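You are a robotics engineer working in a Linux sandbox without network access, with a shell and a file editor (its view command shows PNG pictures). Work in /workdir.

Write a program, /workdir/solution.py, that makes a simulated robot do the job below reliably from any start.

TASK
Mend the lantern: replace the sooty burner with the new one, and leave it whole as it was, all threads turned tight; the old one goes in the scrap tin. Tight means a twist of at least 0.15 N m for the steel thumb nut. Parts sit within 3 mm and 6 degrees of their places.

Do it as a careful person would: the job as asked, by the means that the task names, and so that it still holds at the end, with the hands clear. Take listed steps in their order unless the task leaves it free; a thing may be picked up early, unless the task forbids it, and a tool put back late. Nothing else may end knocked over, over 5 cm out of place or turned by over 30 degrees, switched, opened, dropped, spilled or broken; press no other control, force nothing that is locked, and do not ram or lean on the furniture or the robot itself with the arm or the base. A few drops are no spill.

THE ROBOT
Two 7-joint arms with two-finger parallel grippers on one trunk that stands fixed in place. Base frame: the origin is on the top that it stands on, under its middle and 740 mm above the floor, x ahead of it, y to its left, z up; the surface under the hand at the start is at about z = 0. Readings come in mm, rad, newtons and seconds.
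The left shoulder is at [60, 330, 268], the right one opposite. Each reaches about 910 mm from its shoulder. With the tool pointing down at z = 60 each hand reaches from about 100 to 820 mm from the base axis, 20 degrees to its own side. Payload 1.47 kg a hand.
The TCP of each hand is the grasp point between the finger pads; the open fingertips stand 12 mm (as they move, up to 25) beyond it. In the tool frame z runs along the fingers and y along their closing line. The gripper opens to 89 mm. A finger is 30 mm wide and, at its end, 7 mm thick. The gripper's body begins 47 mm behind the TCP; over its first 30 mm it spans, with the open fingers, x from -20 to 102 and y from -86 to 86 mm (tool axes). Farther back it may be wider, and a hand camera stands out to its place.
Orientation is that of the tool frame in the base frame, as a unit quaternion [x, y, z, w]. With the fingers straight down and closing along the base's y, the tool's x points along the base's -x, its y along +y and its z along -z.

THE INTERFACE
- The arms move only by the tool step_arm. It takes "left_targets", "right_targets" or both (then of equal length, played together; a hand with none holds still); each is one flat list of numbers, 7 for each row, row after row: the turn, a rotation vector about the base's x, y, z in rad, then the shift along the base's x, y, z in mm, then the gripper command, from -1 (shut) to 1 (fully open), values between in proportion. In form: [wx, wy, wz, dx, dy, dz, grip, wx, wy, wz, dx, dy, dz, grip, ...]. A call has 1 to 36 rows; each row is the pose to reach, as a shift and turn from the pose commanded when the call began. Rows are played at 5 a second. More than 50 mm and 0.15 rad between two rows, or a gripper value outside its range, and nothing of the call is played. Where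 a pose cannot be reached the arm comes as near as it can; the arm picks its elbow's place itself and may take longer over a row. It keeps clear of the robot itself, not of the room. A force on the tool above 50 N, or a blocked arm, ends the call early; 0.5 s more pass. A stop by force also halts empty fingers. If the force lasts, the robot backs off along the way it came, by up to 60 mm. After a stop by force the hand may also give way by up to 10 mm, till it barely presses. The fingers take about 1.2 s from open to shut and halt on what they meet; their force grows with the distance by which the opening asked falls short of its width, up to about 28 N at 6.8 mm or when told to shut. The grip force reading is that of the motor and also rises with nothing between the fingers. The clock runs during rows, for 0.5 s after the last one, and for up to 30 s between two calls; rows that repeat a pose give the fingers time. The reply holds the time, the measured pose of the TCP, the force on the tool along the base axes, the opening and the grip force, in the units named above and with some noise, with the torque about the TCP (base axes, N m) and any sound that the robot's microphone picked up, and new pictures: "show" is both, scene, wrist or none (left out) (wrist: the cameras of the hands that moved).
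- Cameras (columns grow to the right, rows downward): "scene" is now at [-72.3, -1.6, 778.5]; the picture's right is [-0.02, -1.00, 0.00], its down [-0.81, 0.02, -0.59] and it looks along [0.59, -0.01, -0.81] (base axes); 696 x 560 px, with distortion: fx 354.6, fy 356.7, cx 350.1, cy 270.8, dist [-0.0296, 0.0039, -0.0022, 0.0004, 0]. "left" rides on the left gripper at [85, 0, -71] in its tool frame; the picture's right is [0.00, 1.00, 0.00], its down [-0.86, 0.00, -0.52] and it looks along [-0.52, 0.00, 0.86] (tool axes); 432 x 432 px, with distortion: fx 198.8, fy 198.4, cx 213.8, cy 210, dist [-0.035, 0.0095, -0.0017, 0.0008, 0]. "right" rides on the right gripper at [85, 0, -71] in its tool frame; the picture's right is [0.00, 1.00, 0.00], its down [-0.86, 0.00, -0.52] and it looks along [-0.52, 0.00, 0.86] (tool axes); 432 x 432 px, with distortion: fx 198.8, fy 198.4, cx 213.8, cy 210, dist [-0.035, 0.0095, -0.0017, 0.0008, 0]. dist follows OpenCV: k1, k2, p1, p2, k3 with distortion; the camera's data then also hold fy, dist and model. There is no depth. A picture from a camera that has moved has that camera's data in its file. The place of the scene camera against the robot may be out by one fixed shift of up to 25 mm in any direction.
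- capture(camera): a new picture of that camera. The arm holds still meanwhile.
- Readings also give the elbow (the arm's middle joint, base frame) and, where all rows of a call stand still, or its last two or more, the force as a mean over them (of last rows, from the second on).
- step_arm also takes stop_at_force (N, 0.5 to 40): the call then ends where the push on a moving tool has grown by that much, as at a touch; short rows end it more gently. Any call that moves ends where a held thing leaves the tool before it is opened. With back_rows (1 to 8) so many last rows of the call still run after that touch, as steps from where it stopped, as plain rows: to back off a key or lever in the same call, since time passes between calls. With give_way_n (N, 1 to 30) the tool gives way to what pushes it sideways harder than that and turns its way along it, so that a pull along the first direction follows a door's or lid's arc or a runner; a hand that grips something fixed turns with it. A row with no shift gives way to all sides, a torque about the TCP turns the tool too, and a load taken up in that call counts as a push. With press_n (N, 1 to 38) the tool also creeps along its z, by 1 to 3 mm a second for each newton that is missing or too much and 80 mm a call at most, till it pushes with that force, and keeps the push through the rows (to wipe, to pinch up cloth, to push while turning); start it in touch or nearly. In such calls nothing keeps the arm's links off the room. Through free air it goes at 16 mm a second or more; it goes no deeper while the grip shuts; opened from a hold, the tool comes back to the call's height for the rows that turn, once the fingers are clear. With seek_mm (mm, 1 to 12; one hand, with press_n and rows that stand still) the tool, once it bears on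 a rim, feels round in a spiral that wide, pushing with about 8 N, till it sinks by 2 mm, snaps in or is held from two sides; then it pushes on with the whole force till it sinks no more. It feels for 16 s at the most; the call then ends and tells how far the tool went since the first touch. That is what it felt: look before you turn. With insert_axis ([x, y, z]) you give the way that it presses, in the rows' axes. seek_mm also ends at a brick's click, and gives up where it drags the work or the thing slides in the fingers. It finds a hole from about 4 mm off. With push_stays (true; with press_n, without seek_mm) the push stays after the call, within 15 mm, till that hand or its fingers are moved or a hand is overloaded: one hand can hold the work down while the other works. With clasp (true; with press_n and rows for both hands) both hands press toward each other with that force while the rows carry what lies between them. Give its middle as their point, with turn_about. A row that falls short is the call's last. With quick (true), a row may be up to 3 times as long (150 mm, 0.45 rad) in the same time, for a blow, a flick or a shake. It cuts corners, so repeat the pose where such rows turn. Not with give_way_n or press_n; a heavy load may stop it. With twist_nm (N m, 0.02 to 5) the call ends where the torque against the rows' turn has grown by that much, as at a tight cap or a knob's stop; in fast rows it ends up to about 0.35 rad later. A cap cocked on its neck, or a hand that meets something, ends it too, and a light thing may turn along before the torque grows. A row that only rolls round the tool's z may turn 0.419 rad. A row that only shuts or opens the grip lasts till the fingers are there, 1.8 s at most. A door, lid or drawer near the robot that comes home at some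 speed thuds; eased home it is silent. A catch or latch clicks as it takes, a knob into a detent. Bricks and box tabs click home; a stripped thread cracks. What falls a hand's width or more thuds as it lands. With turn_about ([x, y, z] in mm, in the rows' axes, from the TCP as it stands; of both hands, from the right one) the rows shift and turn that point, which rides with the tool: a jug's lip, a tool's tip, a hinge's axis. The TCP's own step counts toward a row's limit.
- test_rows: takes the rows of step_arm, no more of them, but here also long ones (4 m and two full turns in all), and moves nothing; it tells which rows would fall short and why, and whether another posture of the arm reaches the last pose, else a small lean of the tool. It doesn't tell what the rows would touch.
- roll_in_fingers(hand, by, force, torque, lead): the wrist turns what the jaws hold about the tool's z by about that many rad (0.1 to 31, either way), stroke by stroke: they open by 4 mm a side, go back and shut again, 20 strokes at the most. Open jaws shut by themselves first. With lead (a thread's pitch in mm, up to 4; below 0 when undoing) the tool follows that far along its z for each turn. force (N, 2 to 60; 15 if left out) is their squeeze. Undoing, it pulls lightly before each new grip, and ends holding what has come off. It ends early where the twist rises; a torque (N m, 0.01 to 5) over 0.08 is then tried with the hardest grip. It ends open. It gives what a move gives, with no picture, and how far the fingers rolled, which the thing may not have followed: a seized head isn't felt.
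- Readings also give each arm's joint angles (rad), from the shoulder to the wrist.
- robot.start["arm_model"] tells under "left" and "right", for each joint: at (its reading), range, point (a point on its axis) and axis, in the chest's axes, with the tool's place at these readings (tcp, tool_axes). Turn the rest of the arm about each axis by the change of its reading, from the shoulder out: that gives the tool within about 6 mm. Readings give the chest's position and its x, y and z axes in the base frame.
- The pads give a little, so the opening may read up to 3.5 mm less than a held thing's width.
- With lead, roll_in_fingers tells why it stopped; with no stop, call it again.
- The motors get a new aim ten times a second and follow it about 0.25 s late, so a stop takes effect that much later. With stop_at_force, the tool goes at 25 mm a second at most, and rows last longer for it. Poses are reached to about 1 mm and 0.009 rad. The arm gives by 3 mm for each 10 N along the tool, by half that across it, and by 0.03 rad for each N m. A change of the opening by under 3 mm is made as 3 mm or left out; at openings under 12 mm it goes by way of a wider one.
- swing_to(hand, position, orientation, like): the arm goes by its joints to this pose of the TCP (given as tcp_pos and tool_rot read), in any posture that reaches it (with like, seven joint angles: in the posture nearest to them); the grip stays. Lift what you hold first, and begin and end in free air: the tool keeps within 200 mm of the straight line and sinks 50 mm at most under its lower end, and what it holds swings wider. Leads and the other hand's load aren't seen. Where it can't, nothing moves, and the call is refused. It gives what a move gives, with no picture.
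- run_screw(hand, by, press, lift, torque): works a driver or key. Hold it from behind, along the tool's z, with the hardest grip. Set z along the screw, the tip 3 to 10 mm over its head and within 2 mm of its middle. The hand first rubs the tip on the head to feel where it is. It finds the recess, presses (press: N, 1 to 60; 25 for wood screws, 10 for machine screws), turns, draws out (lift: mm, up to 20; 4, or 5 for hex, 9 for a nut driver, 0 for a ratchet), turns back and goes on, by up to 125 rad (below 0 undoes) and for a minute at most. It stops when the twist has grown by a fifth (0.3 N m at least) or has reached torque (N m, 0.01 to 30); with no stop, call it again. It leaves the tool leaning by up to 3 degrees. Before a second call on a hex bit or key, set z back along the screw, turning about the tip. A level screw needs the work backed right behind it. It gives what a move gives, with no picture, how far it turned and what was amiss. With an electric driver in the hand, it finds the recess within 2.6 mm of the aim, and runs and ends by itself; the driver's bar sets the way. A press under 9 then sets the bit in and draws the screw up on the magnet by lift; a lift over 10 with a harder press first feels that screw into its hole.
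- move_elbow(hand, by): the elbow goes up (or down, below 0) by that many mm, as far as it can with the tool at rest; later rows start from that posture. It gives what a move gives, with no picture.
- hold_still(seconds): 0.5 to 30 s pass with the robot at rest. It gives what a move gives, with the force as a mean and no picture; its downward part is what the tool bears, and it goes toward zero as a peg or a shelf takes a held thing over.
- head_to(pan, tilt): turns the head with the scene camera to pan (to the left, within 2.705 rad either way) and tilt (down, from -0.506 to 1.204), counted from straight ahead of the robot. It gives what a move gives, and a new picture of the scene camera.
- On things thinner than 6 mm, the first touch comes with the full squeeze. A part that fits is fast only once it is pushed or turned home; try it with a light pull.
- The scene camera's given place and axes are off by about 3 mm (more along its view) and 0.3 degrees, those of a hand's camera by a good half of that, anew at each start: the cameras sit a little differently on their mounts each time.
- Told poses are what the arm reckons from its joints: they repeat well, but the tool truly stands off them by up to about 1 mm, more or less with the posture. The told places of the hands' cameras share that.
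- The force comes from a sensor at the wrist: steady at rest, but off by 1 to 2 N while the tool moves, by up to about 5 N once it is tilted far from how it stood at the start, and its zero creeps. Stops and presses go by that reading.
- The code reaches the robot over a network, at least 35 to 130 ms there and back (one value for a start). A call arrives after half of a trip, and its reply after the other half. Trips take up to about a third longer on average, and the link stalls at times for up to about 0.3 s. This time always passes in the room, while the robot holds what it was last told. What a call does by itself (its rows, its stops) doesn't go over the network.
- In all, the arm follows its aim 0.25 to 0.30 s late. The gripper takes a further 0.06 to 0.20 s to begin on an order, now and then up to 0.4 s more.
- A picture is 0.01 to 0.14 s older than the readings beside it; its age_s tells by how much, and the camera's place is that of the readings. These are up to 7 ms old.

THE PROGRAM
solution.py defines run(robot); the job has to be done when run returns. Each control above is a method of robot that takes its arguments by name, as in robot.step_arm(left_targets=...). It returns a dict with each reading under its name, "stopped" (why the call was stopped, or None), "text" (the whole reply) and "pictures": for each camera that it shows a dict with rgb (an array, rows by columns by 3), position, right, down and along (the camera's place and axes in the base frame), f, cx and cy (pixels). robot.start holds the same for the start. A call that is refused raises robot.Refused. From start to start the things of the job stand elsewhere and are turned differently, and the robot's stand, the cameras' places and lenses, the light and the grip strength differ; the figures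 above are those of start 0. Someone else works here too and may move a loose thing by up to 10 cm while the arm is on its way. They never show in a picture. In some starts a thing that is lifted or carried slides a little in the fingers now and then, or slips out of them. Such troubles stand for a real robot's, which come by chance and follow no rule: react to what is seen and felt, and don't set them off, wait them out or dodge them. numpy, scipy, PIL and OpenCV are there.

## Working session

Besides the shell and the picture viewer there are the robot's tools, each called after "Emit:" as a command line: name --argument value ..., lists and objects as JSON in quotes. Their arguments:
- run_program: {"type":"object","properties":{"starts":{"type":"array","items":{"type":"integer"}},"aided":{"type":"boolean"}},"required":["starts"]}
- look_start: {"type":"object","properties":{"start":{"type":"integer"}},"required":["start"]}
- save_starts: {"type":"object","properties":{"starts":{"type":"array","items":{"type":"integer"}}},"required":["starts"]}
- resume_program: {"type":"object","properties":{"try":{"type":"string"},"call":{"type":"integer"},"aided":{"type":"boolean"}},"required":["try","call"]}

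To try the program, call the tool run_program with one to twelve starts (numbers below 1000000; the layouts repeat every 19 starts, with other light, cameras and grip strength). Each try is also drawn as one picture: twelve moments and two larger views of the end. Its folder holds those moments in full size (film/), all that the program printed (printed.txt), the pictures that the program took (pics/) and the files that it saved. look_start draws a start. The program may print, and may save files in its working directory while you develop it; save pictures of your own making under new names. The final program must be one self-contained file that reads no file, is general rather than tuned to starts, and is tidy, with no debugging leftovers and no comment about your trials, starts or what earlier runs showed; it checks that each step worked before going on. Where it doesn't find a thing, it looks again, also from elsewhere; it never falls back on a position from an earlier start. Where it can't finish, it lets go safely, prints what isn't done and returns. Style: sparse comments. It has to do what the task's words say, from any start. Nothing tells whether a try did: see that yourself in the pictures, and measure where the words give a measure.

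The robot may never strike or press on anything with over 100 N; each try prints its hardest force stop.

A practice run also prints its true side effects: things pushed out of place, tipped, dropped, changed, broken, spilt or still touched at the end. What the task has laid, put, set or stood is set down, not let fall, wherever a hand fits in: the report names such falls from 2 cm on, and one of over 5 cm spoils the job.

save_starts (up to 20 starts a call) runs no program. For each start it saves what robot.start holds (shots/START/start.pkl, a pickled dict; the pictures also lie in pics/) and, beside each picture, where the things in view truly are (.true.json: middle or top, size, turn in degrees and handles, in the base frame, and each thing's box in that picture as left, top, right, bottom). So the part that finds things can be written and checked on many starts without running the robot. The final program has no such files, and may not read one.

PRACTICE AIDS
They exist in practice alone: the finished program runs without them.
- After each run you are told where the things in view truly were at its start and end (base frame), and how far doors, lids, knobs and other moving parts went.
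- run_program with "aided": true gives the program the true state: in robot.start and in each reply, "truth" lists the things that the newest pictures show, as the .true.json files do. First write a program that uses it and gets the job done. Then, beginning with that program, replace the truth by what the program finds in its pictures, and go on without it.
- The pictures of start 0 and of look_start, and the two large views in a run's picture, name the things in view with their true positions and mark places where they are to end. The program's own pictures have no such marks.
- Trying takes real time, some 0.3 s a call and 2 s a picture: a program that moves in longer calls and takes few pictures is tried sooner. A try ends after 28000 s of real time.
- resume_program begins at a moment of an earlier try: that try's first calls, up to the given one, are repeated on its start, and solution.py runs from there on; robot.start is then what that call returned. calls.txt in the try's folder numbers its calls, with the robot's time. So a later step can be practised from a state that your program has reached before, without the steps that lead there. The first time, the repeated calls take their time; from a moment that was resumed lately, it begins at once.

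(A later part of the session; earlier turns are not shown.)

View /workdir/dev/a.png

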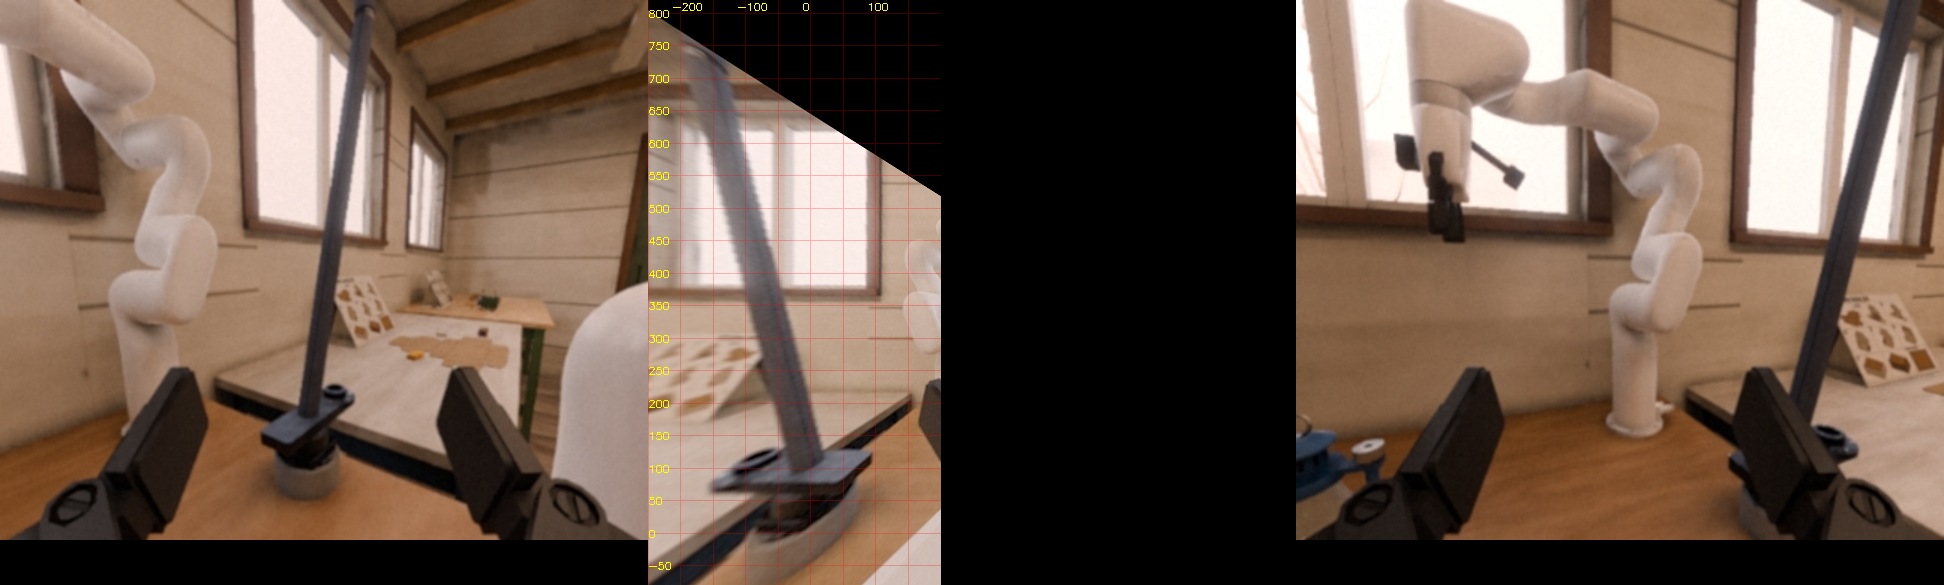

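```bash
cd /workdir && ls -la && cat dev/base.py && ls dev runs
```

```text
total 40
drwxr-xr-x  7 agent agent 4096 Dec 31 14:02 .
drwxr-xr-x 22 root  root  4096 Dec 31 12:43 ..
drwxr-xr-x  2 agent agent 4096 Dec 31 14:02 dev
drwxr-xr-x  2 agent agent 4096 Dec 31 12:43 pics
drwxr-xr-x 27 agent agent 4096 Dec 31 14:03 runs
drwxr-xr-x 21 agent agent 4096 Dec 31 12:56 shots
-rw-r--r--  1 agent agent 5633 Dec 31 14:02 solution.py
drwxr-xr-x  3 agent agent 4096 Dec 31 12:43 start0
import numpy as np, cv2, pickle, time, os
from scipy.spatial.transform import Rotation as Rot

CAM_POS=np.array([85.,0,-71]); 
CAM_R=np.array([[0,1,0],[-0.856,0,-0.517],[-0.517,0,0.856]]).T  # columns right, down, along in tool

def down(yaw):
    # yaw: direction of the tool's x in the base frame
    c,s=np.cos(yaw),np.sin(yaw)
    return np.array([[c,s,0],[s,-c,0],[0,0,-1.]])

def look_pose(cam, target, up=None):
    cam=np.array(cam,float); a=np.array(target,float)-cam; a/=np.linalg.norm(a)
    d=-np.array(up,float); d-=a*(d@a); d/=np.linalg.norm(d)
    r=np.cross(d,a)
    Rc=np.array([r,d,a]).T
    R=Rc@CAM_R.T
    R=Rot.from_matrix(R).as_matrix()
    return cam-R@CAM_POS,R

class Bot:
    def __init__(s,robot):
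        s.r=robot; s.last=robot.start; s.n=0
        s.p={h:np.array(s.last[h+'_tcp_pos'],float) for h in ('left','right')}
        s.R={h:Rot.from_quat(s.last[h+'_tool_rot']).as_matrix() for h in ('left','right')}
        s.g={h:1.0 for h in ('left','right')}
        s.shots=[]
    def meas(s,h):
        return np.array(s.last[h+'_tcp_pos'],float),Rot.from_quat(s.last[h+'_tool_rot']).as_matrix()
    def sync(s,h):
        s.p[h],s.R[h]=s.meas(h)
    def show(s,h,tag=''):
        l=s.last
        R=s.meas(h)[1]
        print(f"[{tag}] t={l['t']} p={l[h+'_tcp_pos']} yaw={np.degrees(np.arctan2(R[1,0],R[0,0])):.1f} F={l[h+'_contact_force']} T={l[h+'_torque']} w={l[h+'_gripper_width']} gf={l[h+'_gripper_force']} q={l[h+'_joint angles']} stop={l['stopped']}")
    def extra(s):
        for ln in s.last['text'].split('\n'):
            if not ln.startswith(('left_','right_','chest','head pan','t:')): print('   >>',ln)
    def move(s,h,p=None,R=None,g=None,v=45.,w=0.14,hold=0,**kw):
        p=s.p[h] if p is None else np.array(p,float); R=s.R[h] if R is None else R
        if g is not None: s.g[h]=g
        while True:
            d=p-s.p[h]; rv=Rot.from_matrix(R@s.R[h].T).as_rotvec()
            n=max(1,int(np.ceil(np.linalg.norm(d)/v)),int(np.ceil(np.linalg.norm(rv)/w)))
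            m=min(n,36-hold)
            fr=[(i+1)/n for i in range(m)]
            fr+=[fr[-1]]*hold
            rows=[x for f in fr for x in [*(rv*f),*(d*f),s.g[h]]]
            s.last=s.r.step_arm(**{h+'_targets':[float(x) for x in rows]},**kw)
            if s.last['stopped']:
                s.sync(h); break
            s.p[h]=s.p[h]+d*fr[-1]; s.R[h]=Rot.from_rotvec(rv*fr[-1]).as_matrix()@s.R[h]
            if m==n: break
        return s.last
    def swing(s,h,p,R,like=None):
        kw={} if like is None else {'like':[float(x) for x in like]}
        s.last=s.r.swing_to(hand=h,position=[float(x) for x in p],orientation=[float(x) for x in Rot.from_matrix(R).as_quat()],**kw)
        s.p[h]=np.array(p,float); s.R[h]=R
    def snap(s,cam,tag):
        r=s.r.capture(camera=cam)
        pic=dict(r['pictures'][cam]); pic['tag']=tag; pic['truth']=r.get('truth'); pic['read']={k:v for k,v in r.items() if k not in('pictures','truth','text')}
        s.shots.append(pic)
        return r
    def dump(s):
        pickle.dump(s.shots,open('shots.pkl','wb'))
def gcmd(w): return float(np.clip(w/89*2-1,-1,1))
def tr(r,names=('base','nut','hood','globe','burner')):
    for t in r.get('truth') or []:
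        if any(n in t['name'] for n in names): print('     T',t['name'],t.get('centre'),t['yaw'],t.get('tilt'),t.get('foot_top_z'))
def brief(b,h,tag=''):
    l=b.last; R=b.meas(h)[1]
    print(f"[{tag}] t={l['t']} p={l[h+'_tcp_pos']} yaw={np.degrees(np.arctan2(R[1,0],R[0,0])):.1f} F={l[h+'_contact_force']} T={l[h+'_torque']} w={l[h+'_gripper_width']} gf={l[h+'_gripper_force']}",l['stopped'] or '')
    for ln in l['text'].split('\n'):
        if not ln.startswith(('left_','right_','chest','head pan','t:')) and 'joints allow' not in ln and 'so far' not in ln: print('   >>',ln)
import builtins
_log=open('log.txt','w')
def print(*a):
    builtins.print(*a,file=_log,flush=True)
def rows(b,h,steps,**kw):
    # steps: absolute (p, R, g)
    out=[]
    for p,R,g in steps:
        out+=[*Rot.from_matrix(R@b.R[h].T).as_rotvec(),*(np.array(p)-b.p[h]),g]
    b.last=b.r.step_arm(**{h+'_targets':[float(x) for x in out]},**kw)
    b.p[h],b.R[h],b.g[h]=np.array(steps[-1][0],float),steps[-1][1],steps[-1][2]
    if b.last['stopped']: b.sync(h)
    return b.last
def find(r,name):
    return [t for t in r['truth'] if name in t['name']]
dev:
a.png
b.png
base.py
e1.py
e10.py
e11.py
e12.py
e13.py
e14.py
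e2.py
e3.py
e4.py
e5.py
e6.py
e7.py
e8.py
e9.py
mont.py
vis.py

runs:
002_start0
003_start1
004_start1
005_start17
006_start17
007_start14
007_start16
007_start17
008_start17
008_start36
009_start14
009_start17
010_start17
011_start17
012_start17
013_start17
014_start33
014_start35
014_start36
014_start52
014_start54
014_start55
014_start71
014_start73
015_start17
```

```bash
cd /workdir && cat dev/e9.py dev/e10.py dev/vis.py dev/mont.py
```

```text
def undo(b,h,N,yaw):
    z=186.
    D=lambda a: down(yaw+np.radians(a))
    op=gcmd(28)
    b.move(h,N+[0,0,245],D(0),g=gcmd(34),hold=2); b.snap(h,'above nut')
    b.move(h,N+[0,0,205],D(-22.5),hold=2); b.snap(h,'near nut')
    b.move(h,N+[0,0,z],v=15,hold=1,stop_at_force=5); brief(b,h)
    b.move(h,g=-1); brief(b,h,'shut')
    b.move(h,R=D(-5),w=0.05); brief(b,h,'crack')
    b.move(h,R=D(45),w=0.4)
    for k in range(10):
        st=[]
        for j in range(3):
            st+=[(N+[0,0,z],D(45),op)]+[(N+[0,0,z],D(a),op) for a in (22.5,0,-22.5,-45)]+[(N+[0,0,z],D(-45),-1)]
            st+=[(N+[0,0,z+(a+45)/360],D(a),-1) for a in (-22.5,0,22.5,45,45)]
            z+=0.25
        rows(b,h,st); brief(b,h,k)
        if k%3==0: tr(b.snap(h,'stroke'),('nut',))
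    b.move(h,R=D(45),hold=4); print(b.last.get(h+'_mean force'))
    for dz in (1,2,4,10):
        b.move(h,N+[0,0,z+dz],v=3,hold=3); brief(b,h,'pull');  print(b.last.get(h+'_mean force'))
    b.move(h,N+[0,0,z+16],D(0),hold=1); tr(b.snap(h,'nut held low'),('nut',))
    b.move(h,N+[0,0,250],D(0),hold=1); b.snap(h,'nut held')
def put(b,h,P,z,op,tag,up=250):
    b.move(h,[*P,up]); b.move(h,[*P,z+8],hold=1); b.snap(h,tag+' over table')
    b.move(h,[*P,z-3],v=1.5,stop_at_force=2); brief(b,h,'put')
    b.move(h,g=gcmd(op)); b.snap(h,tag+' let go')
    b.move(h,[*P,z+40],hold=1); b.snap(h,tag+' on table')
    b.move(h,[*P,up],hold=1); tr(b.snap(h,tag+' on table far'),(tag,))
def run(robot):
    b=Bot(robot)
    base=find(robot.start,'base')[0]; L=np.array(base['centre'])*[1,1,0]
    h='right'
    try:
        B=np.array([489,98,0.])+6*np.array([np.cos(np.radians(-46)),np.sin(np.radians(-46)),0])
        b.move(h,[400,-250,300],down(1.5)); b.move(h,R=down(0))
        b.move('left',B+[0,0,300],down(-1.5))
        for yaw,z in ((-90,200),(-90,100),(-90,60),(-150,60),(-30,60),(30,60),(90,60)):
            b.move('left',B+[0,0,z],down(np.radians(yaw)),hold=2); b.snap('left','new burner')
        for cam in ([0,130,110],[0,150,75]):
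            p,R=look_pose(B+cam,B+[0,0,-15],(0,0,1)); p[2]=max(p[2],30)
            b.move('left',p,R,hold=2); brief(b,'left'); b.snap('left','new burner side')
        b.move('left',[450,200,200],down(1.5)); b.move('left',[450,300,300],down(0))
        for i,P in enumerate([(380,-260),(440,-260)]):
            b.move(h,L+[0,0,260],down(0),hold=1); r=b.snap(h,'over')
            N=sorted([np.array(t['centre'])*[1,1,0] for t in find(r,'nut') if t['centre'][2]>100],key=lambda p:p[0])[0]
            undo(b,h,N,np.radians(find(r,'base')[0]['yaw']+180))
            put(b,h,P,30,36,'nut')
        b.move(h,L+[0,0,260],down(0),hold=1); r=b.snap(h,'no nuts'); tr(r)
        base=find(r,'base')[0]; L=np.array(base['centre'])*[1,1,0]; yaw=np.radians(base['yaw']+180)
        b.move(h,L+[0,0,250],down(yaw+1.57),g=gcmd(20),hold=1); b.snap(h,'no nuts')
        b.move(h,L+[0,0,250],down(yaw))
        b.move(h,L+[0,0,216],hold=4); print(b.last.get(h+'_mean force'))
        b.move(h,g=-1); brief(b,h,'ring'); b.snap(h,'hood gripped')
        b.move(h,L+[0,0,246],v=4,hold=4); brief(b,h,'hood up'); print(b.last.get(h+'_mean force')); tr(b.snap(h,'hood held'))
        put(b,h,(560,-280),72,20,'hood')
        for a in (0,45,90):
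            b.move(h,L+[0,0,220],down(yaw+np.radians(a)),g=1,hold=2); b.snap(h,'no hood')
    finally:
        b.dump()
def put(b,h,P,z,op,tag,up=250):
    b.move(h,[*P,up]); b.move(h,[*P,z+8],hold=1); b.snap(h,tag+' over table')
    b.move(h,[*P,z-3],v=1.5,stop_at_force=2); brief(b,h,'put')
    b.move(h,g=gcmd(op)); b.snap(h,tag+' let go')
    b.move(h,[*P,z+50],hold=1); b.snap(h,tag+' on table')
    b.move(h,[*P,up],hold=1); tr(b.snap(h,tag+' on table far'),(tag,))
def run(robot):
    b=Bot(robot)
    h='right'
    try:
        L=np.array([506.2,-81.5,0]); yaw=0
        p,R=look_pose(L+[0,220,170],L+[0,0,90],(0,0,1))
        b.move('left',[450,300,300],down(1.5)); b.move('left',p,R,hold=2); b.show('left'); b.extra()
        b.snap('left','side')
        b.move(h,L+[0,0,200],down(np.pi/2),g=gcmd(70))
        b.move(h,L+[0,0,160],v=10,hold=4,stop_at_force=3); brief(b,h); print(b.last.get(h+'_mean force'))
        b.move(h,g=-1); brief(b,h,'globe'); b.snap(h,'globe gripped'); b.snap('left','side')
        b.move(h,L+[0,0,200],v=4,hold=4); brief(b,h,'globe up'); print(b.last.get(h+'_mean force')); tr(b.snap(h,'globe held')); b.snap('left','side')
        b.move(h,L+[0,0,290],hold=2);  b.snap(h,'globe held')
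        put(b,h,(380,-150),110,70,'globe',290)
        b.snap('left','side'); b.snap('scene','scene')
        for a,z in ((90,220),(45,220),(0,220),(35,220)):
            b.move(h,L+[0,0,z],down(yaw+np.radians(a)),g=gcmd(36),hold=2); b.snap(h,'no globe')
        b.move(h,L+[0,0,120],v=10,hold=2,stop_at_force=3); brief(b,h); b.snap(h,'down'); b.snap('left','side')
        b.move(h,L+[0,0,84],v=10,hold=4,stop_at_force=3); brief(b,h); b.snap(h,'down'); b.snap('left','side'); print(b.last.get(h+'_mean force'))
        b.move(h,g=-1); brief(b,h,'burner'); b.snap(h,'burner gripped')
        for dz in (1,2,4,8,14,25):
            b.move(h,L+[0,0,84+dz],v=3,hold=3); brief(b,h,'pull');  print(b.last.get(h+'_mean force'))
        tr(b.snap(h,'burner held')); b.snap('left','side')
        b.move(h,L+[0,0,170],hold=2); b.snap('left','side')
        b.move(h,L+[0,0,230],hold=2); b.snap('left','side'); b.snap(h,'burner held')
        put(b,h,(300,37),84-36+4,36,'sooty',230)
        for a,z in ((90,220),(0,220),(35,220),(35,120),(35,84)):
            b.move(h,L+[0,0,z],down(yaw+np.radians(a)),g=gcmd(60),hold=2); b.snap(h,'no burner')
        b.move(h,L+[0,0,230],hold=2); b.snap('left','side')
    finally:
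        b.dump()
import numpy as np,cv2,pickle
def proj(pic,P):
    P=np.asarray(P,float); d=P-pic['position']
    z=d@pic['along']; x=d@pic['right']/z; y=d@pic['down']/z
    k1,k2,p1,p2,k3=pic['dist']; r2=x*x+y*y; k=1+r2*(k1+r2*(k2+r2*k3))
    return np.stack([pic['f']*(x*k+2*p1*x*y+p2*(r2+2*x*x))+pic['cx'],pic['fy']*(y*k+p1*(r2+2*y*y)+2*p2*x*y)+pic['cy']],-1)
def ortho(pic,o,u,v,ur,vr,sc=4,grid=10,gamma=0.7,off=0.0):
    us=np.arange(ur[0],ur[1],1/sc); vs=np.arange(vr[1],vr[0],-1/sc)
    P=np.array(o,float)+us[None,:,None]*np.array(u,float)+vs[:,None,None]*np.array(v,float)
    m=(proj(pic,P)+off).astype(np.float32)
    im=cv2.remap(pic['rgb'][:,:,::-1].copy(),m[...,0],m[...,1],cv2.INTER_CUBIC)
    im=((im/255.)**gamma*255).astype(np.uint8)
    if grid:
        ov=im.copy()
        for a in range(int(np.ceil(ur[0]/grid))*grid,int(ur[1]),grid):
            x=int((a-ur[0])*sc); cv2.line(ov,(x,0),(x,im.shape[0]),(0,255,0) if a%50 else (0,0,255),1)
        for a in range(int(np.ceil(vr[0]/grid))*grid,int(vr[1]),grid):
            y=int((vr[1]-a)*sc); cv2.line(ov,(0,y),(im.shape[1],y),(0,255,0) if a%50 else (0,0,255),1)
        im=cv2.addWeighted(im,0.75,ov,0.25,0)
        for a in range(int(np.ceil(ur[0]/grid))*grid,int(ur[1]),grid):
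            if a%20==0: cv2.putText(im,str(a),(int((a-ur[0])*sc)-8,10),0,0.35,(0,255,255))
        for a in range(int(np.ceil(vr[0]/grid))*grid,int(vr[1]),grid):
            cv2.putText(im,str(a),(0,int((vr[1]-a)*sc)+4),0,0.35,(0,255,255))
    return im
def crops(S,box=(130,310,116,316),sc=2,gamma=0.75):
    out=[]
    for s in S:
        im=s['rgb'][box[0]:box[1],box[2]:box[3],::-1]
        im=cv2.resize(((im/255.)**gamma*255).astype(np.uint8),None,fx=sc,fy=sc,interpolation=cv2.INTER_CUBIC)
        cv2.putText(im,str(s.get('tag','')),(3,12),0,0.45,(0,255,255)); out.append(im)
    return out
import sys,cv2,numpy as np
def mont(files,out,cols=3,scale=1.0):
    ims=[cv2.imread(f) if isinstance(f,str) else f for f in files]
    ims=[cv2.resize(i,None,fx=scale,fy=scale,interpolation=cv2.INTER_AREA if scale<1 else cv2.INTER_CUBIC) for i in ims]
    h=max(i.shape[0] for i in ims);w=max(i.shape[1] for i in ims)
    rows=(len(ims)+cols-1)//cols
    M=np.zeros((rows*h,cols*w,3),np.uint8)
    for k,i in enumerate(ims):
        M[k//cols*h:k//cols*h+i.shape[0],k%cols*w:k%cols*w+i.shape[1]]=i
        if isinstance(files[k],str): cv2.putText(M,files[k][-34:],(k%cols*w+3,k//cols*h+12),0,0.4,(0,255,255),1)
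    cv2.imwrite(out,M)
if __name__=='__main__':
    mont(sys.argv[4:],sys.argv[1],int(sys.argv[2]),float(sys.argv[3]))
```

```bash
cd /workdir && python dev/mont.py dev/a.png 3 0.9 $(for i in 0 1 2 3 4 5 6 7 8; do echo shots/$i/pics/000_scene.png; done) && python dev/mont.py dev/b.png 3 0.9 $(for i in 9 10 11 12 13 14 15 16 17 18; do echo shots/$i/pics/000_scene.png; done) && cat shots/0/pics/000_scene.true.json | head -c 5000
```

```text
{"time_s": 0.0, "things": [{"name": "lantern base", "centre": [647.0, 75.0, 84.0], "size": [132.0, 132.0, 167.0], "yaw": -151.0, "tilt": 0, "foot_top_z": [0.0, 167.0], "box": [299, 192, 344, 241]}, {"name": "new burner", "centre": [400.0, -20.0, 21.0], "size": [58.0, 70.0, 42.0], "yaw": 110.0, "tilt": 0, "foot_top_z": [0.0, 42.0], "box": [345, 280, 368, 306]}, {"name": "lantern globe", "centre": [647.0, 75.0, 100.0], "size": [76.0, 76.0, 100.0], "yaw": -151.0, "tilt": 0, "foot_top_z": [50.0, 150.0], "box": [305, 191, 333, 217]}, {"name": "lantern hood", "centre": [647.0, 75.0, 178.0], "size": [124.0, 61.0, 68.0], "yaw": -151.0, "tilt": 0, "foot_top_z": [144.0, 212.0], "box": [305, 164, 331, 199]}, {"name": "steel thumb nut", "centre": [693.0, 100.0, 163.0], "size": [24.0, 24.0, 15.0], "yaw": -151.0, "tilt": 0, "foot_top_z": [156.0, 171.0], "box": [303, 164, 313, 173]}, {"name": "steel thumb nut", "centre": [602.0, 50.0, 163.0], "size": [24.0, 24.0, 15.0], "yaw": -151.0, "tilt": 0, "foot_top_z": [156.0, 171.0], "box": [322, 186, 331, 196]}, {"name": "sooty burner", "centre": [644.0, 80.0, 57.0], "size": [58.0, 70.0, 42.0], "yaw": -151.0, "tilt": 0, "foot_top_z": [36.0, 78.0], "box": [306, 203, 330, 220]}, {"name": "lan scrap", "top": [268.0, 45.0, 4.0], "size": [114.0, 94.0], "yaw": -172.0}, {"name": "scrap tin", "centre": [268.0, 45.0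, 14.0], "size": [120.0, 100.0, 28.0], "yaw": -172.0, "tilt": 0, "foot_top_z": [0.0, 28.0], "box": [305, 314, 354, 371]}]}
```

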